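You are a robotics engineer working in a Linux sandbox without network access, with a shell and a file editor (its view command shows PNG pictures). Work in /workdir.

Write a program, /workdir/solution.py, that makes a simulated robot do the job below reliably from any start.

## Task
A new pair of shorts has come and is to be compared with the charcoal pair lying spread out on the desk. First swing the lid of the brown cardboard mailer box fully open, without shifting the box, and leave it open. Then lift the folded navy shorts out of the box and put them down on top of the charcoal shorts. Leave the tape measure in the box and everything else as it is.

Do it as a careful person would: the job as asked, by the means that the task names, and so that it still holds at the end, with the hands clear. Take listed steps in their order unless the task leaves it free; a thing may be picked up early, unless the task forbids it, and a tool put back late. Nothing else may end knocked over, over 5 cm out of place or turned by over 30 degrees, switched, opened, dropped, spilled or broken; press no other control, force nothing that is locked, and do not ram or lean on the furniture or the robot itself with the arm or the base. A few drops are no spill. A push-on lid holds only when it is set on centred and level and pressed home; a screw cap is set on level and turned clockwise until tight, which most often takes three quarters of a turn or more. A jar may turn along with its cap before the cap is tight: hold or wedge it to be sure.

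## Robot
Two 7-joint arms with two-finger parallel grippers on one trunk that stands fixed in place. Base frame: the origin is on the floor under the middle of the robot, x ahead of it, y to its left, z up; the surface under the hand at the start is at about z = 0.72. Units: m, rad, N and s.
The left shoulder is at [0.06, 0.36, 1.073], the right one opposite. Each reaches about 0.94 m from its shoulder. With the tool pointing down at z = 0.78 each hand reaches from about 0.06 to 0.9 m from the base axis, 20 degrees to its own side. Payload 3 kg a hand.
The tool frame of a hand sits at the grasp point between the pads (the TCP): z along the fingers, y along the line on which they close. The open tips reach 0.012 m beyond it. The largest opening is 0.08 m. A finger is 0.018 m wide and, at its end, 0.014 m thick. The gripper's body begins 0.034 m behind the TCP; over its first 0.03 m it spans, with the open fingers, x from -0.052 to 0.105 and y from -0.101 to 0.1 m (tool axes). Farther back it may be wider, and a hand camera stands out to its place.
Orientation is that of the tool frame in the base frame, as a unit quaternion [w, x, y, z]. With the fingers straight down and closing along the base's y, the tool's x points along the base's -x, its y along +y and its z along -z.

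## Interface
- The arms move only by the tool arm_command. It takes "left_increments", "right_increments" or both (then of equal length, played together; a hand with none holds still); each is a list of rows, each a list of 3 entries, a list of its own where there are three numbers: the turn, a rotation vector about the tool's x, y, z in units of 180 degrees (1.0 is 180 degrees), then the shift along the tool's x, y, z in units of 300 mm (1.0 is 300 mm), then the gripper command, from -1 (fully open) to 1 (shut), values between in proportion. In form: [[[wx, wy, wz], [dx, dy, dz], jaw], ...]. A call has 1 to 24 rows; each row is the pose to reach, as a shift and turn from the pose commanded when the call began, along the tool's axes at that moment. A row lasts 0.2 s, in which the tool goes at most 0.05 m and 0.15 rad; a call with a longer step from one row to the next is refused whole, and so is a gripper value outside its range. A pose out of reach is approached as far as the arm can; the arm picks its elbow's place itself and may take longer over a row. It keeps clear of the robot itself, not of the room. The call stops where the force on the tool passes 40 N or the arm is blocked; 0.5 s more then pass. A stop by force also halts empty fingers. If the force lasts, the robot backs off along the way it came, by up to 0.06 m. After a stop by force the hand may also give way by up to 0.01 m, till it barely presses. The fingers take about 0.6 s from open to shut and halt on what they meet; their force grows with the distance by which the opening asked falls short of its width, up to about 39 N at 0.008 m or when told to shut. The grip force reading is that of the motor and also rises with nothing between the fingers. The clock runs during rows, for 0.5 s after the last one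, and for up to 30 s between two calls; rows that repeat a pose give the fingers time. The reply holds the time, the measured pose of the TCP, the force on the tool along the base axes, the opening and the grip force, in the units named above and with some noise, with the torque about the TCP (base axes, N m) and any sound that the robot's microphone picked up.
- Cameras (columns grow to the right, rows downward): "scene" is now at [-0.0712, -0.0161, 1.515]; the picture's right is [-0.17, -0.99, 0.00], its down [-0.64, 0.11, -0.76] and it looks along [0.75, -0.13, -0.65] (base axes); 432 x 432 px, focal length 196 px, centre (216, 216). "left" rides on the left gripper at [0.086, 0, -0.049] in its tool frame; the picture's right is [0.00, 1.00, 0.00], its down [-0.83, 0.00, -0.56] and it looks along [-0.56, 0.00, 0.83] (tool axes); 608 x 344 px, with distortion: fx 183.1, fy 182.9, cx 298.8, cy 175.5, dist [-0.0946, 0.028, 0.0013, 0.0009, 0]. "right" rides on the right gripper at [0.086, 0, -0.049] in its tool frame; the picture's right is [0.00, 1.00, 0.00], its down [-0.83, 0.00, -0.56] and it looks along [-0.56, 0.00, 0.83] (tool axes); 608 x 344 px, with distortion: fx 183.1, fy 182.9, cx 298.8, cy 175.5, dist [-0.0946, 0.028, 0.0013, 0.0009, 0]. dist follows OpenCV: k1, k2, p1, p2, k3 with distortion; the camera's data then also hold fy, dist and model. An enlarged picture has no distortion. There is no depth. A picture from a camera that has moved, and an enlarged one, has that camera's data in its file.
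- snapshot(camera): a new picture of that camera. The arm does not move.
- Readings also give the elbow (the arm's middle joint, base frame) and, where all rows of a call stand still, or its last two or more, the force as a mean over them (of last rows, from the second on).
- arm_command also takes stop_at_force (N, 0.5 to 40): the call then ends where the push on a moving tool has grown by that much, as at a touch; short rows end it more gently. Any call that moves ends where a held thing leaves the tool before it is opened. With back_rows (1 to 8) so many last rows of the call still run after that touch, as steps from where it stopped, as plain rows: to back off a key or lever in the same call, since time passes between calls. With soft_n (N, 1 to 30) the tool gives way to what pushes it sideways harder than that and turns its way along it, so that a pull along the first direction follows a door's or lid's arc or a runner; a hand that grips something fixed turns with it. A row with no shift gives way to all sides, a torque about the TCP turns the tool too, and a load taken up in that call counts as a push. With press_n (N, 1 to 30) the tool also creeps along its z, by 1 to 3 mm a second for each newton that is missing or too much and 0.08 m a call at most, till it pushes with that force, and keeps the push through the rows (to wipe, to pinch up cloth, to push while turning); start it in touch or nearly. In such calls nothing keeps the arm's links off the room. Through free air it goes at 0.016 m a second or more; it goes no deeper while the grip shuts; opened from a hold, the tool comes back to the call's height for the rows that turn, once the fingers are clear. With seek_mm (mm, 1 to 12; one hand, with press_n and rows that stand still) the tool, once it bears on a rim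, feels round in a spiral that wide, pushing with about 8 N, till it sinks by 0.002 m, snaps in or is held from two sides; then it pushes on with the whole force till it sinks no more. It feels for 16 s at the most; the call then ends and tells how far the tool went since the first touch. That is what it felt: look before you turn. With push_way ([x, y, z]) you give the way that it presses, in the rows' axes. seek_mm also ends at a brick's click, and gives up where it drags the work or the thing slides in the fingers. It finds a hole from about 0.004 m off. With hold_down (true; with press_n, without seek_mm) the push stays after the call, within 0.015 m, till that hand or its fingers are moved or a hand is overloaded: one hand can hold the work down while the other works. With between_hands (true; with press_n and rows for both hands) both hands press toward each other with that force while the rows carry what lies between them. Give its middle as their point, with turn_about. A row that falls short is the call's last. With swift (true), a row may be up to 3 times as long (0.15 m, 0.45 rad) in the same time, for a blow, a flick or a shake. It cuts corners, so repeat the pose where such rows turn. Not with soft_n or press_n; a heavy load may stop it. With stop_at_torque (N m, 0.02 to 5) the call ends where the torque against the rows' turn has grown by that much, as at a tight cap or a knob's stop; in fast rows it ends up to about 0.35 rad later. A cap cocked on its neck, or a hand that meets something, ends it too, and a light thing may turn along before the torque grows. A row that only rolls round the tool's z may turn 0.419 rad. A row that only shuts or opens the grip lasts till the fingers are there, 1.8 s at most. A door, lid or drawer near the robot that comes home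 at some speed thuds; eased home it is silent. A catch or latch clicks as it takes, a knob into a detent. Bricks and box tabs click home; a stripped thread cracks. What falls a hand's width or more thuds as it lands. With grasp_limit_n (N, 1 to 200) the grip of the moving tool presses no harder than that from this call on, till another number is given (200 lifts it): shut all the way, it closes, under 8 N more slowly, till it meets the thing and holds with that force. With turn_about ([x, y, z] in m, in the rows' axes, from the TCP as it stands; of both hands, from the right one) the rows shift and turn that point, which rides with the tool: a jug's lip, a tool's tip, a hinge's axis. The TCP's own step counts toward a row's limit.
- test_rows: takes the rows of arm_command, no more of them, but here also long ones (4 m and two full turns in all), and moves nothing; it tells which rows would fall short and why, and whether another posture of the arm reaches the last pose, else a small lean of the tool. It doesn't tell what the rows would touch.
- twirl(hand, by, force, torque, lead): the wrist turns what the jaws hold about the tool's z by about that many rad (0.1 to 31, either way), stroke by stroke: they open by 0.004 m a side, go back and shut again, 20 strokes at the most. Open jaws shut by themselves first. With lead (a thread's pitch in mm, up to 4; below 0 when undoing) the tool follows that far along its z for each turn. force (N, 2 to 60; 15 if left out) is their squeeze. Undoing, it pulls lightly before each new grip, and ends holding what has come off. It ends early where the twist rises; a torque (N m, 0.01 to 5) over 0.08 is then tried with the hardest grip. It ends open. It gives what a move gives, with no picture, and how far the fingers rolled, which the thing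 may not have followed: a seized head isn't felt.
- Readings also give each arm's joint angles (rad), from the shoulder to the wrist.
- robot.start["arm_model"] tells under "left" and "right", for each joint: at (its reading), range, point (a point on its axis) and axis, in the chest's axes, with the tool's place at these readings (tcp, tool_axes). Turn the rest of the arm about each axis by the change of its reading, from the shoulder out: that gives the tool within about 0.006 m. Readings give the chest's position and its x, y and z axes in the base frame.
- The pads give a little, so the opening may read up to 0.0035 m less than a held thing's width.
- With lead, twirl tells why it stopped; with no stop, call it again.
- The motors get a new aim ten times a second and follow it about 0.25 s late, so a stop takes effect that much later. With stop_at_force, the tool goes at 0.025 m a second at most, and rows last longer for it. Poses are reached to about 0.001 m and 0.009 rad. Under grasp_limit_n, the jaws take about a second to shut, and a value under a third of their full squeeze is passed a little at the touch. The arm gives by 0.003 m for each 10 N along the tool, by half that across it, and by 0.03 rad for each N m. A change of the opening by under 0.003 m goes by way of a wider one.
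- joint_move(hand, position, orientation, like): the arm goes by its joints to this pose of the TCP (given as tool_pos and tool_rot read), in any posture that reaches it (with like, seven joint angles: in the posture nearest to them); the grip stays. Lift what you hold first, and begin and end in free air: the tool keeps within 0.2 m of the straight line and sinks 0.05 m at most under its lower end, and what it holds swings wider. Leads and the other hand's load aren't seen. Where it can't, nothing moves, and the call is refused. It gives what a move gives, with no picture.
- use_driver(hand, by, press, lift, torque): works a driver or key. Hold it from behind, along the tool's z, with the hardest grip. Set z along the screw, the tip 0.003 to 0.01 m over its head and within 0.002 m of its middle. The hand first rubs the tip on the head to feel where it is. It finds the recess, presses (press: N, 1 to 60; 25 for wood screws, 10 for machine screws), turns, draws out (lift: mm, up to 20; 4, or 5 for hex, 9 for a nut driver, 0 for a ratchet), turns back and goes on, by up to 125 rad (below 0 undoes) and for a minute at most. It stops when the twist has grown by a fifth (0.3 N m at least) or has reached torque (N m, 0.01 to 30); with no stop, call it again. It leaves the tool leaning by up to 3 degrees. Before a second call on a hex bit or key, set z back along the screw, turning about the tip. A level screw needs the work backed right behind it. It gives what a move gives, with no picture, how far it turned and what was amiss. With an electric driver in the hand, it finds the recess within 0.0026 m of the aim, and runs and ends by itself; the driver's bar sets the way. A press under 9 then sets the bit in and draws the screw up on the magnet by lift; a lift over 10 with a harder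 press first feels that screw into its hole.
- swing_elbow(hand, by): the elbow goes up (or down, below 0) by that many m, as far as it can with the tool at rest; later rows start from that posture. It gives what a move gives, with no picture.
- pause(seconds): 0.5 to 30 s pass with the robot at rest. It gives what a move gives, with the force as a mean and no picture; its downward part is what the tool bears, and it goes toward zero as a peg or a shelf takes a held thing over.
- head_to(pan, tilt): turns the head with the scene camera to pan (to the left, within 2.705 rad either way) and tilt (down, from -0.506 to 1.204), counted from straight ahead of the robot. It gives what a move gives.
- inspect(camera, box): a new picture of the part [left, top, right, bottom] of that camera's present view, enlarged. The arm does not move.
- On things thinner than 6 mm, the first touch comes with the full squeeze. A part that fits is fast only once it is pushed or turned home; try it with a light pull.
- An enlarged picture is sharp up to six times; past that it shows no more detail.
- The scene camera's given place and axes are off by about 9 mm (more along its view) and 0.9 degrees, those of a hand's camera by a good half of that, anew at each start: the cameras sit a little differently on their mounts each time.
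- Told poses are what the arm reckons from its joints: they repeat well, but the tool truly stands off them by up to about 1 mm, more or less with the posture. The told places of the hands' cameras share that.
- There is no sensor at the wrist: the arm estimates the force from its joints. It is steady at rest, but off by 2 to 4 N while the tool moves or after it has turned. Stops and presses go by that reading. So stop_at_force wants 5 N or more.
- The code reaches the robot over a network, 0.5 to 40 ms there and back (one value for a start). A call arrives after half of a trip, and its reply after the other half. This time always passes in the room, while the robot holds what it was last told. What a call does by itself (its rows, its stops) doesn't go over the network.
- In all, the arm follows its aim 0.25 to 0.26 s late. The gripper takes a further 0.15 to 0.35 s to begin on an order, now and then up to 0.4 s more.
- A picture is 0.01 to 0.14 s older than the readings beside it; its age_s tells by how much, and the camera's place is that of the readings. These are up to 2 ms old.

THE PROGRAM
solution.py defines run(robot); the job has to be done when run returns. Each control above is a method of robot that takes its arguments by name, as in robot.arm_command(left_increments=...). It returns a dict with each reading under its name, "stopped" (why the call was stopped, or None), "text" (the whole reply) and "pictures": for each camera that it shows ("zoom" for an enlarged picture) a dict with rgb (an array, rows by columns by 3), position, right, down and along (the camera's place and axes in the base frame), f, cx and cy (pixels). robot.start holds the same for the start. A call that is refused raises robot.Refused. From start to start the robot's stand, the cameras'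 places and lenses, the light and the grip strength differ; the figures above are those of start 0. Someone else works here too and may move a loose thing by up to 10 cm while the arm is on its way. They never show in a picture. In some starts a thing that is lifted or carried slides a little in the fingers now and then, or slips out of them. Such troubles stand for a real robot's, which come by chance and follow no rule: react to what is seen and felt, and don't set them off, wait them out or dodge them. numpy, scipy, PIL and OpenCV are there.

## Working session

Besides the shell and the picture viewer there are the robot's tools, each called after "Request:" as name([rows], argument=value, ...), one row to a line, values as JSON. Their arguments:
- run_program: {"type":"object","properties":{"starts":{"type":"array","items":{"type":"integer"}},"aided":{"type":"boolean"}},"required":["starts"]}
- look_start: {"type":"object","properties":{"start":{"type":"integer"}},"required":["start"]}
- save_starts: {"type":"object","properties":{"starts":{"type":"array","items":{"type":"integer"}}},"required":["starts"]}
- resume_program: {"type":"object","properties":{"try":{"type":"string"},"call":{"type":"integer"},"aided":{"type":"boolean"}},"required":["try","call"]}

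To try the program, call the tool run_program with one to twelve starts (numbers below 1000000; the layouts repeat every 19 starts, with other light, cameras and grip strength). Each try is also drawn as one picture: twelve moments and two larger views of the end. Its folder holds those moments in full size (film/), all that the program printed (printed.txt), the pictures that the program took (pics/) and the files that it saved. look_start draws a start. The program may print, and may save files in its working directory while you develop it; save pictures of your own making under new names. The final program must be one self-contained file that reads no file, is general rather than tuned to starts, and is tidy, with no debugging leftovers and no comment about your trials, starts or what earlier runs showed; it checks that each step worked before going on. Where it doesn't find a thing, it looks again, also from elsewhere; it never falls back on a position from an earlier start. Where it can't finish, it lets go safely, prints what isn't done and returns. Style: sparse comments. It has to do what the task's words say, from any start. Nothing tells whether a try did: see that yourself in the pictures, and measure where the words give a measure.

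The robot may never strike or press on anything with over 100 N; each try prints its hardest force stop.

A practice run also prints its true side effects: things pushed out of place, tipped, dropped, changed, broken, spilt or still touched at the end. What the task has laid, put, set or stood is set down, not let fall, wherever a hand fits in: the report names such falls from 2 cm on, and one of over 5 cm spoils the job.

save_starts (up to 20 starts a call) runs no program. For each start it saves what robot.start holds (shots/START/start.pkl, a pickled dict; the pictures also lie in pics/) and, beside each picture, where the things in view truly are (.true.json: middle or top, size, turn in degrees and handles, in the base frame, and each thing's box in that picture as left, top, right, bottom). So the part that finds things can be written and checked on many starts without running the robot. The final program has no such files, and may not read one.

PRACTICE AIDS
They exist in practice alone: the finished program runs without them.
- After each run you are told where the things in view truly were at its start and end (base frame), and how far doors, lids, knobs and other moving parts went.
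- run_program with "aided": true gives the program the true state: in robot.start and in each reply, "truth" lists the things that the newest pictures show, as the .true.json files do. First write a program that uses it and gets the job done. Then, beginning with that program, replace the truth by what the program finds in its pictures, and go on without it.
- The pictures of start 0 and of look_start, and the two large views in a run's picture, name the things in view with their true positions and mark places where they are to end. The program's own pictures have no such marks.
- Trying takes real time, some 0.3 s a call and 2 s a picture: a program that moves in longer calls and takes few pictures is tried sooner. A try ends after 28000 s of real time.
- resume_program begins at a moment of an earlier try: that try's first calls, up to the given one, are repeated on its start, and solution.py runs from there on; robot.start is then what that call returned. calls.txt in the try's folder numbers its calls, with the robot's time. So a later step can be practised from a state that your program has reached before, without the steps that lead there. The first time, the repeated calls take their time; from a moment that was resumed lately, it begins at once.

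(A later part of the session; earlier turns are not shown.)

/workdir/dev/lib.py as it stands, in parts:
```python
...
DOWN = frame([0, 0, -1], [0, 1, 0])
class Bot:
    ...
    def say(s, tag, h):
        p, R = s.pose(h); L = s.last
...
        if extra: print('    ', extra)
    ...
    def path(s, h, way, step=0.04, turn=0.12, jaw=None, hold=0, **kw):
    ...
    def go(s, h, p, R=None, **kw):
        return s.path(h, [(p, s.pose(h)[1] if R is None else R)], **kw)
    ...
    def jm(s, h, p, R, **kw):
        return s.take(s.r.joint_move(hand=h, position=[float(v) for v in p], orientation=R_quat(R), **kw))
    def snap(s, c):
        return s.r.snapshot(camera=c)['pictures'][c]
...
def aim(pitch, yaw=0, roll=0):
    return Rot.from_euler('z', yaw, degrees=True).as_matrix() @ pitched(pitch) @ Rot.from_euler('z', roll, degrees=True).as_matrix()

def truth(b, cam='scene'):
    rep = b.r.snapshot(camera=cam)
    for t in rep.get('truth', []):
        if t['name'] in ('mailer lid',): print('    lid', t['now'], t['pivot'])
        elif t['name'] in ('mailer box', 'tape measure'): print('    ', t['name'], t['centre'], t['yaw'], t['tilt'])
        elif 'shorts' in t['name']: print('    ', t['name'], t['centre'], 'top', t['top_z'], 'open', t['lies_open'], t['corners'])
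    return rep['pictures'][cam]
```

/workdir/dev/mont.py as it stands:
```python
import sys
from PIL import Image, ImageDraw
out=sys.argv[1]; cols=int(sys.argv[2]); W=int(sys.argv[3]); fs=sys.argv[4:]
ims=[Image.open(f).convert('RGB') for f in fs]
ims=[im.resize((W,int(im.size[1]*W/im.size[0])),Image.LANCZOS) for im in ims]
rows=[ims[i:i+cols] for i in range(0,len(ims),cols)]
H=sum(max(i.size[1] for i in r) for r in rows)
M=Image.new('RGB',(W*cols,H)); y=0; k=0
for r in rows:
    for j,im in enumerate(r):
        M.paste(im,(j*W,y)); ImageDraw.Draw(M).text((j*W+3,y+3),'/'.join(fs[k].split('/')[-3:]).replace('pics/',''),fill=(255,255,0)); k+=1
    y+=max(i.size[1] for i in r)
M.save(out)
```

```bash
cd /workdir; ls; ls dev; cat dev/lib.py; cat dev/mk.sh dev/show.sh; ls shots/0 shots/0/pics
```

```text
dev
pics
runs
shots
solution.py
start0
e1.py
e10.py
e11.py
e2.py
e3.py
e4.py
e5.py
e6.py
e7.py
e8.py
e9.py
kin.py
lib.py
mk.sh
mont.py
show.sh
import numpy as np, cv2
from scipy.spatial.transform import Rotation as Rot

def quat_R(q):
    return Rot.from_quat([q[1], q[2], q[3], q[0]]).as_matrix()

def R_quat(R):
    x, y, z, w = Rot.from_matrix(R).as_quat()
    return [float(w), float(x), float(y), float(z)]

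def frame(z, y):
    z = np.array(z, float); z /= np.linalg.norm(z)
    y = np.array(y, float); y -= z * (y @ z); y /= np.linalg.norm(y)
    return np.column_stack([np.cross(y, z), y, z])

DOWN = frame([0, 0, -1], [0, 1, 0])

class Bot:
    def __init__(s, robot):
        s.r = robot; s.last = robot.start
        s.jaw = {'left': -1.0, 'right': -1.0}
        for h in s.jaw:
            g = robot.start[h + '_finger_gap']
            s.jaw[h] = -1.0 if g > 0.075 else (1.0 if robot.start[h+'_gripper_force']>5 or g<0.002 else 1 - g / 0.04)
    def pose(s, h):
        return np.array(s.last[h + '_tool_pos']), quat_R(s.last[h + '_tool_rot'])
    def take(s, rep):
        if 'left_tool_pos' in rep: s.last = rep
        return rep
    def say(s, tag, h):
        p, R = s.pose(h); L = s.last
        print(f"{tag}: t={L['clock']} {h} p={p.round(4)} z={R[:,2].round(2)} y={R[:,1].round(2)} F={L[h+'_ft_force']} gap={L[h+'_finger_gap']} gf={L[h+'_gripper_force']} stop={L['stopped']} q={L[h+'_joint angles']}")
        extra=[l for l in L['text'].split('\n') if not l.startswith(('left_','right_','chest','clock','head','left joints','right joints'))]
        if extra: print('    ', extra)
    def dense(s, h, way, step, turn):
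        p, R = s.pose(h); out = []
        for q, Q in way:
            q = np.array(q, float)
            rv = Rot.from_matrix(R.T @ Q).as_rotvec()
            n = max(1, int(np.ceil(max(np.linalg.norm(q - p) / step, np.linalg.norm(rv) / turn))))
            for k in range(1, n + 1):
                out.append((p + (q - p) * k / n, R @ Rot.from_rotvec(rv * k / n).as_matrix()))
            p, R = q, Q
        return out
    def rows(s, h, poses, jaw):
        p, R = s.pose(h)
        return [[(Rot.from_matrix(R.T @ Q).as_rotvec() / np.pi).tolist(), (R.T @ (q - p) / 0.3).tolist(), float(jaw)] for q, Q in poses]
    def path(s, h, way, step=0.04, turn=0.12, jaw=None, hold=0, **kw):
        if jaw is not None: s.jaw[h] = jaw
        poses = s.dense(h, way, step, turn)
        poses += [poses[-1]] * hold
        while poses:
            rep = s.take(s.r.arm_command(**{h + '_increments': s.rows(h, poses[:24], s.jaw[h])}, **kw))
            poses = poses[24:]
            if rep['stopped'] or 'out of reach' in rep['text']: break
        return rep
    def go(s, h, p, R=None, **kw):
        return s.path(h, [(p, s.pose(h)[1] if R is None else R)], **kw)
    def grip(s, h, jaw, n=1, **kw):
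        s.jaw[h] = jaw
        return s.take(s.r.arm_command(**{h + '_increments': [[[0,0,0],[0,0,0],jaw]] * n}, **kw))
    def jm(s, h, p, R, **kw):
        return s.take(s.r.joint_move(hand=h, position=[float(v) for v in p], orientation=R_quat(R), **kw))
    def snap(s, c):
        return s.r.snapshot(camera=c)['pictures'][c]
    def zoom(s, c, box):
        return s.r.inspect(camera=c, box=[int(v) for v in box])['pictures']['zoom']

def pitched(deg):
    a = np.radians(deg)
    return frame([np.sin(a), 0, -np.cos(a)], [0, 1, 0])

def project(pic, P):
    P = np.atleast_2d(P) - pic['position']
    c = np.stack([P @ pic['right'], P @ pic['down'], P @ pic['along']], 1)
    x, y = c[:, 0] / c[:, 2], c[:, 1] / c[:, 2]
    if 'dist' in pic:
        k1, k2, p1, p2, k3 = pic['dist']
        r2 = x * x + y * y
        g = 1 + k1 * r2 + k2 * r2 ** 2 + k3 * r2 ** 3
        x, y = x * g + 2 * p1 * x * y + p2 * (r2 + 2 * x * x), y * g + p1 * (r2 + 2 * y * y) + 2 * p2 * x * y
    return np.stack([pic['f'] * x + pic['cx'], pic.get('fy', pic['f']) * y + pic['cy']], 1)

def zoom_at(b, cam, pic, P, w):
    u, v = project(pic, P)[0]
    H, W = pic['rgb'].shape[:2]
    h = w * H / W
    u = np.clip(u, w/2, W-w/2); v = np.clip(v, h/2, H-h/2)
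    return b.zoom(cam, [u - w / 2, v - h / 2, u + w / 2, v + h / 2])

def aim(pitch, yaw=0, roll=0):
    return Rot.from_euler('z', yaw, degrees=True).as_matrix() @ pitched(pitch) @ Rot.from_euler('z', roll, degrees=True).as_matrix()

def truth(b, cam='scene'):
    rep = b.r.snapshot(camera=cam)
    for t in rep.get('truth', []):
        if t['name'] in ('mailer lid',): print('    lid', t['now'], t['pivot'])
        elif t['name'] in ('mailer box', 'tape measure'): print('    ', t['name'], t['centre'], t['yaw'], t['tilt'])
        elif 'shorts' in t['name']: print('    ', t['name'], t['centre'], 'top', t['top_z'], 'open', t['lies_open'], t['corners'])
    return rep['pictures'][cam]
#!/bin/bash
cat /workdir/dev/lib.py /workdir/dev/$1 > /workdir/solution.py
#!/bin/bash
cd /workdir; D=$(ls -d runs/* | tail -1); grep -v "^   " $D/printed.txt | sed -e 's/ z=.*F=/ F=/; s/stop=stopped.*/STOP/; s/ q=.*//; s/stop=None//' | cut -c1-150; python3 dev/mont.py pics/m.png ${2:-3} ${3:-500} $(ls $D/pics/*.png | tail -${1:-9})
shots/0:
pics
start.pkl

shots/0/pics:
000_left.json
000_left.png
000_left.true.json
000_right.json
000_right.png
000_right.true.json
000_scene.json
000_scene.png
000_scene.true.json
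```

```bash
cd /workdir; cat dev/e11.py; cat dev/kin.py; cat shots/0/pics/*scene.true.json 2>/dev/null | head -150
```

```text
def run(robot):
    b = Bot(robot)
    goal = np.array([0.737, -0.533, 0]); yaw = -80
    d = np.array([np.cos(np.radians(yaw)), np.sin(np.radians(yaw)), 0])
    end = goal + 0.135 * d
    R = aim(0, yaw)
    S = 0.33
    b.go('right', end - S * d + [0, 0, 1.20], Rot.from_euler('y', -12, degrees=True).as_matrix() @ R, step=0.02, turn=0.08, hold=4); b.say('over', 'right')
    b.go('right', end - S * d + [0, 0, 1.11], R, step=0.02); b.say('start', 'right')
    truth(b, 'left')
    b.go('right', end - S / 2 * d + [0, 0, 0.93], R, step=0.015); b.say('mid', 'right')
    truth(b, 'left')
    b.go('right', end + [0, 0, 0.765], R, step=0.015); b.say('end', 'right')
    truth(b, 'left'); b.snap('right')
    b.grip('right', -1, 5); b.say('open', 'right')
    b.snap('right')
    b.go('right', end + 0.03 * d + [0, 0, 0.83], R, step=0.015); b.say('up', 'right')
    b.snap('right')
    b.go('right', [0.6, -0.53, 1.05], DOWN); b.say('up', 'right')
    p = truth(b, 'right'); zoom_at(b, 'right', p, [0.737, -0.533, 0.73], 300); b.snap('left')
import numpy as np, pickle
from scipy.spatial.transform import Rotation as Rot
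from scipy.optimize import least_squares
from lib import frame, pitched, DOWN
st = pickle.load(open('/workdir/shots/0/start.pkl','rb'))
C = np.array(st['chest position'])
def rod(a, t):
    K = np.array([[0,-a[2],a[1]],[a[2],0,-a[0]],[-a[1],a[0],0]])
    return np.eye(3)+np.sin(t)*K+(1-np.cos(t))*K@K
class Arm:
    def __init__(s, h):
        m = st['arm_model'][h]
        s.at=np.array(m['at']); s.lo,s.hi=np.array(m['range']).T
        s.pt=np.array(m['point'])+C; s.ax=np.array(m['axis']); s.ax/=np.linalg.norm(s.ax,axis=1)[:,None]
        s.tcp=np.array(m['tcp'])+C; s.R=np.array(m['tool_axes']).T
    def fk(s,q,full=False):
        R=np.eye(3); t=np.zeros(3); P=[];A=[]
        for i in range(7):
            P.append(R@s.pt[i]+t); A.append(R@s.ax[i])
            r=rod(s.ax[i],q[i]-s.at[i]); t=t+R@(s.pt[i]-r@s.pt[i]); R=R@r
        p=R@s.tcp+t
        if full: return p,R@s.R,np.array(P),np.array(A)
        return p,R@s.R
    def ik(s,p,R,q0,it=60,center=0.3):
        q=np.array(q0,float); mid=(s.lo+s.hi)/2; half=(s.hi-s.lo)/2
        for k in range(it):
            pp,RR,P,A=s.fk(q,True)
            e=np.r_[p-pp,0.3*Rot.from_matrix(R@RR.T).as_rotvec()]
            J=np.vstack([np.cross(A,pp-P).T,0.3*A.T])
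            Ji=J.T@np.linalg.inv(J@J.T+1e-4*np.eye(6))
            x=(q-mid)/half
            g=-center*np.sign(x)*np.abs(x)**9*(k<it-10)
            dq=Ji@e+(np.eye(7)-np.linalg.pinv(J)@J)@g
            dq*=min(1,0.3/np.abs(dq).max())
            q=np.clip(q+dq,s.lo,s.hi)
        return q,np.linalg.norm(e),np.minimum(q-s.lo,s.hi-q).min()
    def sols(s,p,R,n=12,seed=0):
        rng=np.random.default_rng(seed); out=[]
        for k in range(n):
            q,e,m=s.ik(np.array(p),R,s.at if k==0 else rng.uniform(s.lo,s.hi))
            if e<1e-3: out.append((m,q,s.fk(q,True)[2][3]))
        return sorted(out,key=lambda t:-t[0])
L=Arm('left'); Rr=Arm('right')
def aim(pitch,yaw,roll=0):
    return Rot.from_euler('z',yaw,degrees=True).as_matrix()@pitched(pitch)@Rot.from_euler('z',roll,degrees=True).as_matrix()
{"time_s": 0.0, "things": [{"name": "mailer lid", "centre": [0.627, 0.05, 0.812], "handles": [[0.477, 0.05, 0.772]], "moves": "turns", "axis": [0.0, 1.0, 0.0], "pivot": [0.82, 0.05, 0.815], "now": -0.0, "shut_open": [0.0, 112.0], "box": [136, 206, 227, 270]}, {"name": "charcoal shorts", "centre": [0.739, -0.533, 0.723], "corners": [[0.975, -0.73, 0.724], [0.975, -0.331, 0.722], [0.64, -0.228, 0.731], [0.495, -0.848, 0.722]], "top_z": 0.743, "own_corners": [[0.495, -0.848, 0.722], [0.672, -0.356, 0.726], [0.975, -0.331, 0.722], [0.975, -0.73, 0.724]], "lies_open": 1.0, "neck": [0.974, -0.53, 0.729], "box": [233, 195, 352, 253]}]}
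```

```bash
cd /workdir; python3 dev/mont.py pics/m.png 3 500 shots/0/pics/000_scene.png shots/0/pics/000_left.png shots/0/pics/000_right.png shots/1/pics/000_scene.png shots/1/pics/000_left.png shots/1/pics/000_right.png shots/2/pics/000_scene.png shots/2/pics/000_left.png shots/2/pics/000_right.png; ls runs; ls runs/* | head -80
```

```text
002_start0
003_start0
004_start0
005_start0
006_start0
007_start0
008_start0
009_start0
010_start0
011_start0
012_start0
013_start0
runs/002_start0:
calls.txt
film
film.png
pics
printed.txt
solution.py

runs/003_start0:
calls.txt
film
film.png
pics
printed.txt
solution.py

runs/004_start0:
calls.txt
film
film.png
pics
printed.txt
solution.py

runs/005_start0:
calls.txt
film
film.png
pics
printed.txt
solution.py

runs/006_start0:
calls.txt
film
film.png
pics
printed.txt
solution.py

runs/007_start0:
calls.txt
film
film.png
pics
printed.txt
solution.py

runs/008_start0:
calls.txt
film
film.png
pics
printed.txt
solution.py

runs/009_start0:
calls.txt
film
film.png
pics
printed.txt
solution.py

runs/010_start0:
calls.txt
film
film.png
pics
printed.txt
solution.py

runs/011_start0:
calls.txt
film
film.png
pics
printed.txt
solution.py
```

View /workdir/pics/m.png

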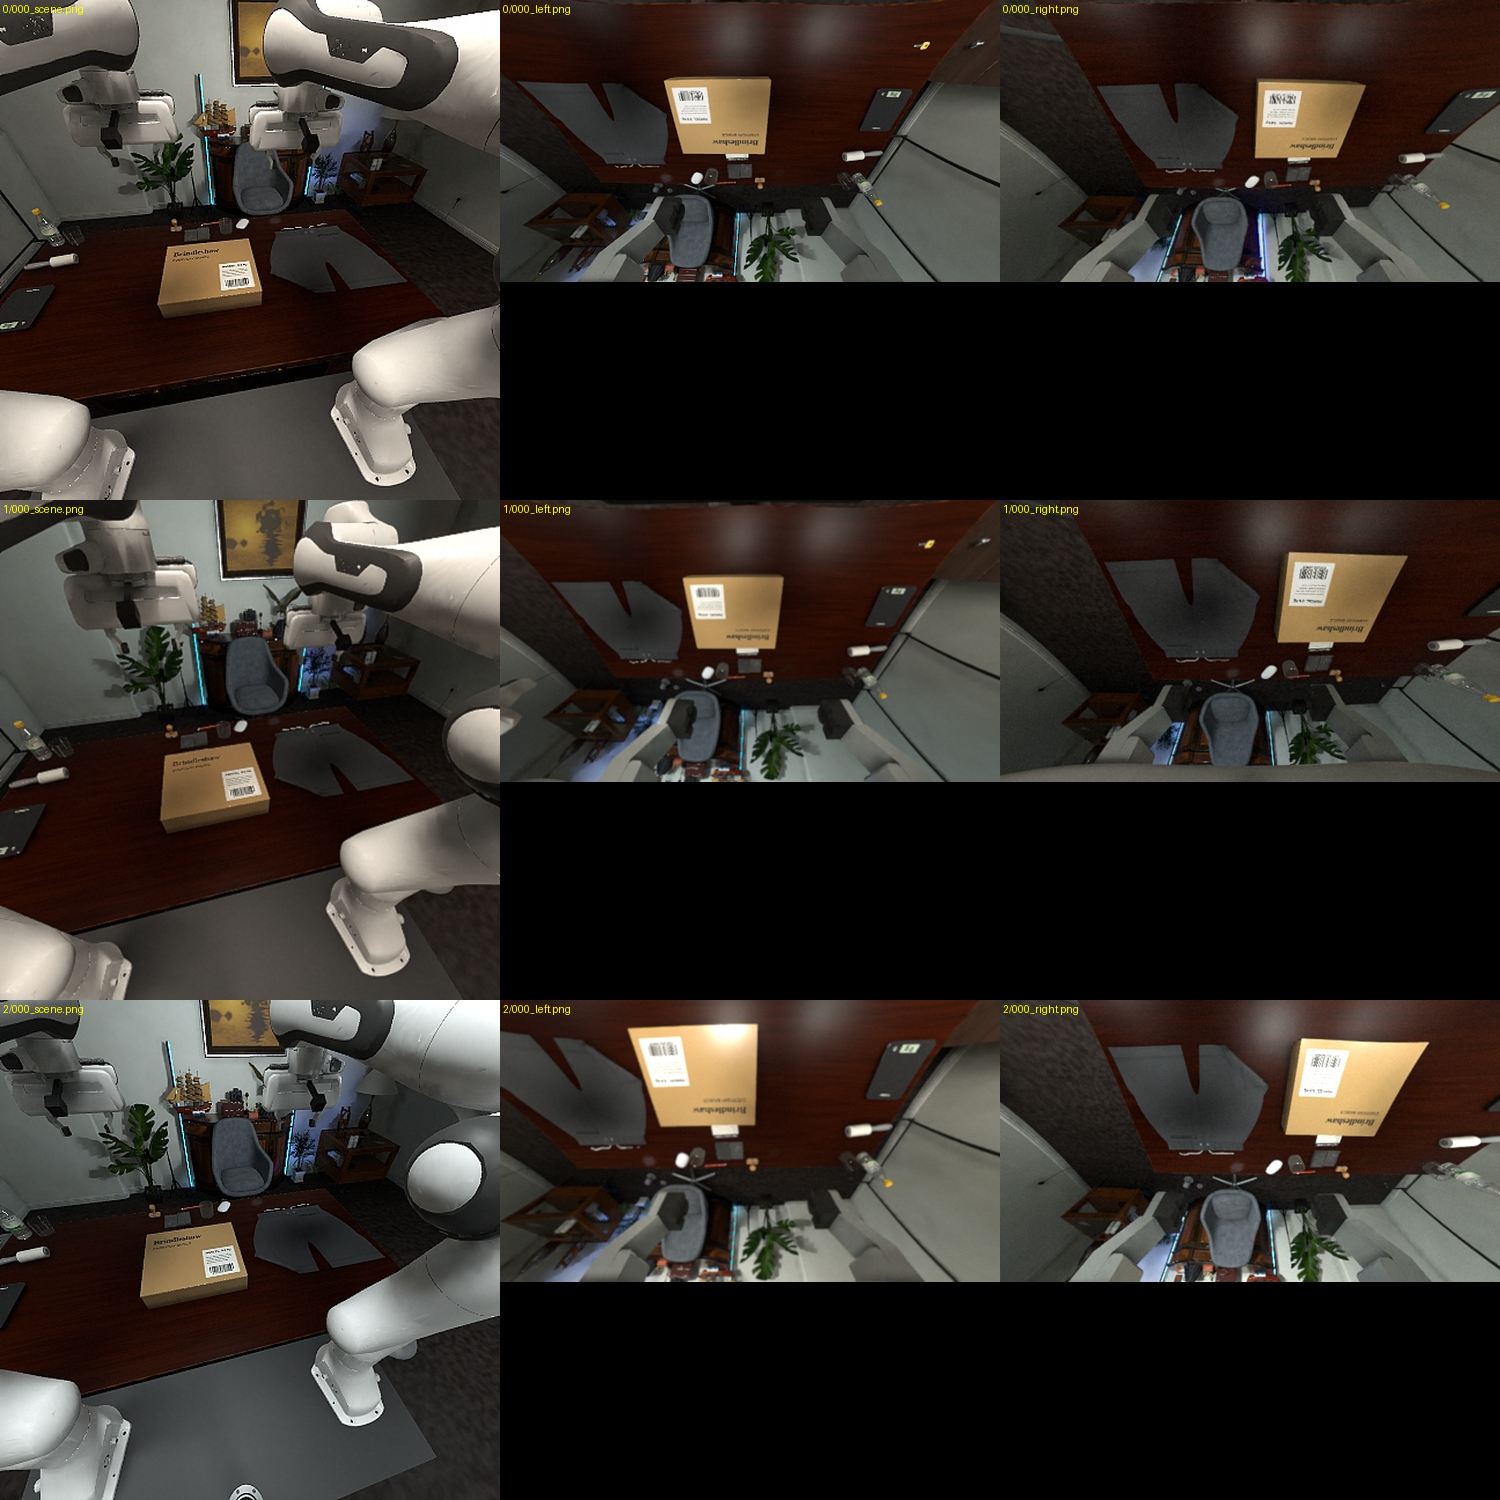

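```bash
cd /workdir; python3 - <<'E'
import json,pickle,numpy as np
for n in range(19):
    T={}
    for c in ('scene','left','right'):
        for t in json.load(open(f'shots/{n}/pics/000_{c}.true.json'))['things']: T[t['name']]=t
    st=pickle.load(open(f'shots/{n}/start.pkl','rb'))
    print(n,list(T), T['mailer lid']['pivot'],T['mailer lid']['axis'],T['charcoal shorts']['centre'],st['left_tool_pos'],st['right_tool_pos'],st['head pan, tilt'])
print(st.keys()); print({k:(v if k!='rgb' else v.shape) for k,v in st['pictures']['left'].items()}); print({k:(v if k!='rgb' else v.shape) for k,v in st['pictures']['scene'].items()})
E
cat dev/e3.py dev/e4.py dev/e5.py
```

```text
0 ['mailer lid', 'charcoal shorts'] [0.82, 0.05, 0.815] [0.0, 1.0, 0.0] [0.739, -0.533, 0.723] [0.4601, 0.1544, 1.3495] [0.4425, -0.1993, 1.3288] [-0.171, 0.71]
1 ['mailer lid', 'charcoal shorts'] [0.77, 0.0, 0.815] [0.0, 1.0, 0.0] [0.688, -0.583, 0.723] [0.4056, 0.0647, 1.4007] [0.4932, -0.3385, 1.307] [-0.209, 0.698]
2 ['mailer lid', 'charcoal shorts'] [0.77, 0.05, 0.815] [0.0, 1.0, 0.0] [0.689, -0.533, 0.723] [0.5626, 0.2127, 1.3279] [0.5323, -0.3147, 1.3184] [-0.241, 0.798]
3 ['mailer lid', 'charcoal shorts'] [0.82, 0.05, 0.815] [0.0, 1.0, 0.0] [0.739, -0.533, 0.723] [0.4664, 0.1331, 1.3787] [0.5941, -0.3445, 1.3184] [-0.185, 0.775]
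4 ['mailer lid', 'charcoal shorts'] [0.77, 0.0, 0.815] [0.0, 1.0, 0.0] [0.688, -0.583, 0.723] [0.4066, 0.0564, 1.3848] [0.4314, -0.344, 1.3434] [-0.22, 0.695]
5 ['mailer lid', 'charcoal shorts'] [0.77, 0.05, 0.815] [0.0, 1.0, 0.0] [0.689, -0.533, 0.723] [0.4682, 0.1273, 1.3786] [0.451, -0.2735, 1.3617] [-0.117, 0.778]
6 ['mailer lid', 'charcoal shorts'] [0.82, 0.05, 0.815] [0.0, 1.0, 0.0] [0.739, -0.533, 0.723] [0.4012, 0.0868, 1.3833] [0.4253, -0.2331, 1.3526] [-0.084, 0.754]
7 ['mailer lid', 'charcoal shorts'] [0.77, 0.0, 0.815] [0.0, 1.0, 0.0] [0.689, -0.583, 0.723] [0.4758, 0.0956, 1.2949] [0.4845, -0.3437, 1.3188] [-0.063, 0.749]
8 ['mailer lid', 'charcoal shorts'] [0.77, 0.05, 0.815] [0.0, 1.0, 0.0] [0.689, -0.533, 0.723] [0.5367, 0.1088, 1.3062] [0.5322, -0.32, 1.3387] [-0.101, 0.735]
9 ['mailer lid', 'charcoal shorts'] [0.82, 0.05, 0.815] [0.0, 1.0, 0.0] [0.739, -0.533, 0.723] [0.4535, 0.1723, 1.3627] [0.5831, -0.3869, 1.3359] [-0.044, 0.607]
10 ['mailer lid', 'charcoal shorts'] [0.77, 0.0, 0.815] [0.0, 1.0, 0.0] [0.688, -0.583, 0.723] [0.5434, 0.1474, 1.3315] [0.5386, -0.3118, 1.3714] [-0.25, 0.75]
11 ['mailer lid', 'charcoal shorts'] [0.77, 0.05, 0.815] [0.0, 1.0, 0.0] [0.689, -0.533, 0.723] [0.4971, 0.1488, 1.2925] [0.4262, -0.2315, 1.3985] [-0.262, 0.831]
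12 ['mailer lid', 'charcoal shorts'] [0.82, 0.05, 0.815] [0.0, 1.0, 0.0] [0.739, -0.533, 0.723] [0.4719, 0.1119, 1.3639] [0.4454, -0.2713, 1.2919] [-0.082, 0.764]
13 ['mailer lid', 'charcoal shorts'] [0.77, 0.0, 0.815] [0.0, 1.0, 0.0] [0.688, -0.583, 0.723] [0.4047, 0.0676, 1.3658] [0.4569, -0.2921, 1.3984] [-0.278, 0.698]
14 ['mailer lid', 'charcoal shorts'] [0.77, 0.05, 0.815] [0.0, 1.0, 0.0] [0.689, -0.533, 0.723] [0.4542, 0.171, 1.303] [0.4625, -0.3144, 1.3608] [-0.047, 0.721]
15 ['mailer lid', 'charcoal shorts'] [0.82, 0.05, 0.815] [0.0, 1.0, 0.0] [0.739, -0.533, 0.723] [0.465, 0.1385, 1.3424] [0.4676, -0.2816, 1.3917] [-0.237, 0.81]
16 ['mailer lid', 'charcoal shorts'] [0.77, 0.0, 0.815] [0.0, 1.0, 0.0] [0.688, -0.583, 0.723] [0.464, 0.1394, 1.3644] [0.3785, -0.3042, 1.3863] [-0.309, 0.6]
17 ['mailer lid', 'charcoal shorts'] [0.77, 0.05, 0.815] [0.0, 1.0, 0.0] [0.689, -0.533, 0.723] [0.4718, 0.1131, 1.3479] [0.4782, -0.309, 1.303] [-0.182, 0.641]
18 ['mailer lid', 'charcoal shorts'] [0.77, 0.05, 0.815] [0.0, 1.0, 0.0] [0.689, -0.533, 0.723] [0.4683, 0.1273, 1.3513] [0.5737, -0.2733, 1.312] [-0.197, 0.749]
dict_keys(['stopped', 'text', 'clock', 'left_tool_pos', 'left_tool_rot', 'left_ft_force', 'left_moment', 'left_finger_gap', 'left_gripper_force', 'left_joint angles', 'left_elbow', 'right_tool_pos', 'right_tool_rot', 'right_ft_force', 'right_moment', 'right_finger_gap', 'right_gripper_force', 'right_joint angles', 'right_elbow', 'chest position', 'chest axes', 'head pan, tilt', 'pictures', 'arm_model'])
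{'position': array([0.3836, 0.1271, 1.4013]), 'right': array([ 0.0014,  1.    , -0.0012]), 'down': array([ 8.258e-01, -5.000e-04,  5.639e-01]), 'along': array([ 0.5639, -0.0018, -0.8258]), 'f': 183.1, 'cx': 298.8, 'cy': 175.5, 'fy': 182.9, 'dist': array([-0.0946,  0.028 ,  0.0013,  0.0009,  0.    ]), 'model': 'radial', 'age_s': 0.11, 'rgb': (344, 608, 3)}
{'position': array([-0.0734, -0.0181,  1.5114]), 'right': array([-0.1968, -0.9804,  0.    ]), 'down': array([-0.6669,  0.1339, -0.7331]), 'along': array([ 0.7187, -0.1443, -0.6802]), 'f': 182.1, 'cx': 216.0, 'cy': 216.0, 'age_s': 0.134, 'rgb': (432, 432, 3)}

def run(robot):
    b = Bot(robot)
    R = aim(58, 0, -90)
    y = 0.07
    off = 0.012 * R[:, 2] + 0.04 * R[:, 1]
    print(off)
    b.go('right', [0.5, -0.33, 1.0], aim(10, 60, 0)); b.say('r', 'right')
    b.jm('left', [0.42, y, 0.98], R, like=[0.61,0.2,0.22,2.48,-2.14,0.88,-1.9]); b.say('a', 'left')
    b.go('left', np.array([0.42, y, 0.80]) - off, R); b.say('b', 'left')
    b.snap('left')
    b.go('left', np.array([0.44, y, 0.762]) - off, R, step=0.01); b.say('c', 'left')
    b.go('right', [0.47, -0.22, 0.81], aim(20, 90, 0)); b.say('r', 'right')
    p = b.snap('right'); zoom_at(b, 'right', p, [0.43, y, 0.79], 160)
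    b.go('left', np.array([0.470, y, 0.762]) - off, R, step=0.01); b.say('c', 'left')
    b.go('left', np.array([0.4795, y, 0.762]) - off, R, step=0.003, hold=2); b.say('d', 'left')
    p = b.snap('left'); zoom_at(b, 'left', p, [0.478, y, 0.76], 120)
    p = b.snap('right'); zoom_at(b, 'right', p, [0.47, y, 0.77], 80)
    truth(b)
    b.go('left', np.array([0.4795, y, 0.79]) - off, R, step=0.006, hold=2); b.say('e', 'left')
    b.snap('left'); truth(b)
    b.go('left', np.array([0.4795, y, 0.83]) - off, R, step=0.01, hold=2); b.say('f', 'left')
    b.snap('left'); truth(b)

PIV = np.array([0.821, 0.07, 0.815])
def lidpt(th, r, n):
    t = np.radians(th)
    return PIV + r * np.array([-np.cos(t), 0, np.sin(t)]) + n * np.array([np.sin(t), 0, np.cos(t)])
def hook(th, a, depth, back=0.0):
    R = aim(a, 0, -90)
    E = lidpt(th, 0.3435, -0.047 - back)
    return E - (0.012 - depth) * R[:, 2] - 0.04 * R[:, 1], R

def run(robot):
    b = Bot(robot)
    b.go('right', [0.45, -0.33, 0.95], aim(60, 60, 0)); b.say('r', 'right')
    b.path('left', [hook(14, 58, 0.010), hook(20, 58, 0.014), hook(30, 60, 0.014)], step=0.02); b.say('30', 'left')
    truth(b, 'left'); truth(b, 'right')
    b.path('left', [hook(25, 60, 0.014)], step=0.01, hold=3); b.say('25', 'left')
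    truth(b, 'left')
    b.path('left', [hook(t, 62, 0.014) for t in (30, 40, 50, 60)], step=0.02); b.say('60', 'left')
    truth(b, 'left'); truth(b, 'right')
    b.path('left', [hook(55, 62, 0.014)], step=0.01, hold=3); b.say('55', 'left')
    truth(b, 'left')
    b.path('left', [hook(t, 62, 0.014) for t in (60, 70, 80)], step=0.02); b.say('80', 'left')
    truth(b, 'left'); truth(b, 'right')
    b.path('left', [hook(75, 62, 0.014)], step=0.01, hold=3); b.say('75', 'left')
    truth(b, 'left')
    for t in (85, 95, 100, 105, 110):
        b.path('left', [hook(t, 66, 0.014)], step=0.01, hold=3); b.say(str(t), 'left')
        truth(b, 'left')
    truth(b, 'right'); truth(b)

PIV = np.array([0.822, 0.07, 0.815])
def lidpt(th, r, n):
    t = np.radians(th)
    return PIV + r * np.array([-np.cos(t), 0, np.sin(t)]) + n * np.array([np.sin(t), 0, np.cos(t)])
def push(th, a, r, back=0.0, yaw=0):
    R = aim(a, yaw, -90)
    return lidpt(th, r, -back) - 0.012 * R[:, 2], R

def run(robot):
    b = Bot(robot)
    p, R = b.pose('left')
    b.go('left', p + [-0.04, 0, -0.01], step=0.02); b.say('back', 'left')
    b.go('left', *push(81, 85, 0.27, 0.09), jaw=1); b.say('pre', 'left')
    truth(b, 'left')
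    b.path('left', [push(81, 85, 0.27, 0.01)] + [push(t, 85, 0.27) for t in (85, 90, 95, 100, 105)], step=0.012); b.say('105', 'left')
    truth(b, 'left')
    for t in (108, 110, 111, 112, 113):
        b.path('left', [push(t, 85, 0.27)], step=0.006, hold=2); b.say(str(t), 'left')
        truth(b, 'left')
    b.path('left', [push(112, 85, 0.27, 0.05), ([0.6, 0.2, 1.15], aim(60, 0, -90))]); b.say('out', 'left')
    b.jm('left', [0.45, 0.36, 1.2], DOWN, like=[0.251, -0.255, 0.178, 1.62, 0.045, 1.773, 0.433]); b.say('park', 'left')
    truth(b)
    b.go('right', [0.5, -0.2, 1.05], DOWN)
    b.go('right', [0.56, 0.05, 1.0], DOWN); b.say('look', 'right')
    p = truth(b, 'right'); zoom_at(b, 'right', p, [0.65, 0.05, 0.74], 300)
    b.go('right', [0.62, 0.05, 0.86], DOWN); b.say('look', 'right')
    p = b.snap('right')
    b.go('right', [0.65, -0.03, 0.86], aim(0, 90)); b.say('look', 'right')
    p = b.snap('right')
```

```bash
cd /workdir; cat dev/e6.py dev/e10.py; for r in runs/*; do echo $r $(ls $r/pics/*.png | wc -l); done; cat runs/013_start0/calls.txt | cut -c1-160
```

```text
def run(robot):
    b = Bot(robot)
    b.go('left', [0.50, 0.36, 1.02], aim(20, -60, 0), jaw=-1); b.say('cam', 'left')
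    G = np.array([0.66, 0.05, 0.0])
    b.go('right', G + [0, 0, 0.86], DOWN)
    b.go('right', G + [0, 0, 0.775], DOWN, step=0.02); b.say('pre', 'right')
    b.go('right', G + [0, 0, 0.725], DOWN, step=0.005, stop_at_force=6); b.say('touch', 'right')
    b.snap('right')
    b.grip('right', -1, 4, press_n=8); b.say('press', 'right')
    b.grip('right', 1, 8, press_n=8); b.say('shut', 'right')
    b.snap('right')
    b.go('right', G + [0, 0, 0.80], DOWN, step=0.015); b.say('up', 'right')
    truth(b, 'right'); b.snap('left')
    b.go('right', G + [0, 0, 0.90], DOWN, step=0.02); b.say('up', 'right')
    truth(b, 'right'); b.snap('left')
    b.go('right', G + [0, 0, 1.08], DOWN, step=0.02); b.say('up', 'right')
    truth(b, 'right'); b.snap('left'); b.snap('scene')

def scoop(x, yo, zo, g, t):
    t = np.radians(t)
    R = frame([0, np.sin(t), -np.cos(t)], [0, np.cos(t), np.sin(t)])
    return np.array([x, yo, zo]) + g / 2 * R[:, 1] - 0.012 * R[:, 2], R

def run(robot):
    b = Bot(robot)
    b.go('left', [0.50, 0.36, 1.02], aim(20, -60, 0), jaw=-1); b.say('cam', 'left')
    x = 0.748
    b.go('right', *scoop(x, -0.074, 0.85, 0.08, 8))
    b.go('right', *scoop(x, -0.074, 0.765, 0.08, 8), step=0.02); b.say('pre', 'right')
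    b.go('right', *scoop(x, -0.074, 0.728, 0.08, 8), step=0.004, stop_at_force=8); b.say('touch', 'right')
    b.snap('right')
    b.grip('right', 1, 6); b.say('shut', 'right')
    b.snap('right')
    G = np.array([x, -0.03, 0.0])
    b.go('right', G + [-0.005, 0.01, 0.80], step=0.015); b.say('up', 'right')
    b.go('right', G + [-0.03, 0.03, 0.90], DOWN, step=0.02); b.say('up', 'right')
    truth(b, 'right'); b.snap('left')
    b.go('right', G + [-0.09, 0.08, 1.12], DOWN, step=0.02); b.say('up', 'right')
    truth(b, 'right'); b.snap('left'); b.snap('scene')
    b.go('right', G + [-0.12, 0.05, 1.27], aim(15), step=0.02); b.say('up', 'right')
    b.go('right', [0.66, -0.42, 1.27], aim(15), step=0.02, hold=5); b.say('over', 'right')
    b.go('left', [0.45, 0.0, 1.0], aim(40, -70, 0)); b.say('cam', 'left')
    truth(b, 'left'); b.snap('right')
runs/002_start0 8
runs/003_start0 9
runs/004_start0 4
runs/005_start0 15
runs/006_start0 17
runs/007_start0 13
runs/008_start0 10
runs/009_start0 10
runs/010_start0 10
runs/011_start0 10
runs/012_start0 10
runs/013_start0 10
1 2.3 s arm_command
2 6.7 s joint_move
3 8.0 s arm_command
4 8.0 s snapshot
5 9.5 s arm_command
6 11.2 s arm_command
7 11.2 s snapshot
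8 11.2 s inspect
9 12.6 s arm_command
10 14.1 s arm_command
11 14.1 s snapshot
12 14.1 s inspect
13 14.1 s snapshot
14 14.1 s inspect
15 14.1 s snapshot
16 16.0 s arm_command
17 16.0 s snapshot
18 16.0 s snapshot
19 17.8 s arm_command
20 17.8 s snapshot
21 17.8 s snapshot
22 19.9 s arm_command
23 21.8 s arm_command
24 21.8 s snapshot
25 21.8 s snapshot
26 23.7 s arm_command
27 23.7 s snapshot
28 27.0 s arm_command
29 27.0 s snapshot
30 27.0 s snapshot
31 28.8 s arm_command
32 28.8 s snapshot
33 31.3 s arm_command
34 31.3 s snapshot
35 31.3 s snapshot
36 33.2 s arm_command
37 33.2 s snapshot
38 34.3 s arm_command
39 35.6 s arm_command
40 35.6 s snapshot
41 39.7 s arm_command
42 39.7 s snapshot
43 41.2 s arm_command
44 41.2 s snapshot
45 42.5 s arm_command
46 42.5 s snapshot
47 43.7 s arm_command
48 43.7 s snapshot
49 44.8 s arm_command
50 44.8 s snapshot
51 46.1 s arm_command
52 46.1 s snapshot
53 48.8 s arm_command
54 53.3 s joint_move
55 53.3 s snapshot
56 56.4 s arm_command
57 59.0 s arm_command
58 59.0 s snapshot
59 59.0 s inspect
60 61.1 s arm_command
61 61.1 s snapshot
62 64.4 s arm_command
63 64.4 s snapshot
64 67.0 s arm_command
65 70.3 s arm_command
66 71.8 s arm_command
67 74.4 s arm_command
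68 74.4 s snapshot
69 78.1 s arm_command
70 78.1 s snapshot
71 79.2 s arm_command
72 80.9 s arm_command
73 80.9 s snapshot
74 81.0 s snapshot
75 84.6 s arm_command
76 84.6 s snapshot
77 84.6 s snapshot
78 84.6 s snapshot
79 86.8 s arm_command
80 92.3 s arm_command
81 93.6 s arm_command
82 96.1 s arm_command
83 96.1 s snapshot
84 96.1 s snapshot
85 101.0 s arm_command
86 102.5 s arm_command
87 102.5 s snapshot
88 106.5 s arm_command
89 106.5 s snapshot
90 110.2 s arm_command
91 110.2 s snapshot
92 110.2 s snapshot
93 112.5 s arm_command
94 112.5 s snapshot
95 114.0 s arm_command
96 114.0 s snapshot
97 117.1 s arm_command
98 117.1 s snapshot
99 117.1 s inspect
100 117.1 s snapshot
```

```bash
cd /workdir; cat > dev/e12.py <<'E'

def run(robot):
    b = Bot(robot)
    piv = np.array([t for t in robot.start['truth'] if t['name'] == 'mailer lid'][0]['pivot'])
    xf, cy = piv[0] - 0.34, piv[1]
    b.path('right', [([0.52, cy - 0.58, 1.15], DOWN)]); b.say('r', 'right'); b.snap('right')
    b.go('left', [xf + 0.07, cy + 0.02, 1.10], DOWN); b.say('v1', 'left'); truth(b, 'left')
    b.go('left', [xf + 0.15, cy + 0.13, 1.12], aim(0, -90)); b.say('v2', 'left'); truth(b, 'left')
    R = aim(60, 0, -90)
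    y = cy + 0.02
    off = 0.012 * R[:, 2] + 0.04 * R[:, 1]
    b.jm('left', [xf - 0.06, y, 1.02], R, like=[0.61,0.2,0.22,2.48,-2.14,0.88,-1.9]); b.say('v3', 'left'); truth(b, 'left')
    b.go('left', np.array([xf - 0.06, y, 0.85]) - off, R); b.say('v4', 'left'); truth(b, 'left')
    b.go('left', np.array([xf - 0.05, y, 0.757]) - off, R, step=0.02); b.say('v5', 'left'); truth(b, 'left')
    b.go('left', np.array([xf - 0.012, y, 0.757]) - off, R, step=0.01); b.say('v6', 'left'); truth(b, 'left')
    b.go('left', np.array([xf - 0.0, y, 0.757]) - off, R, step=0.004, hold=1); b.say('v7', 'left')
    b.go('left', np.array([xf - 0.0, y, 0.80]) - off, R, step=0.008); b.say('v8', 'left')
    b.go('left', np.array([xf - 0.0, y, 0.83]) - off, R, step=0.01); b.say('v9', 'left'); truth(b, 'left')
E
dev/mk.sh e12.py
```

```text
(no output)
```

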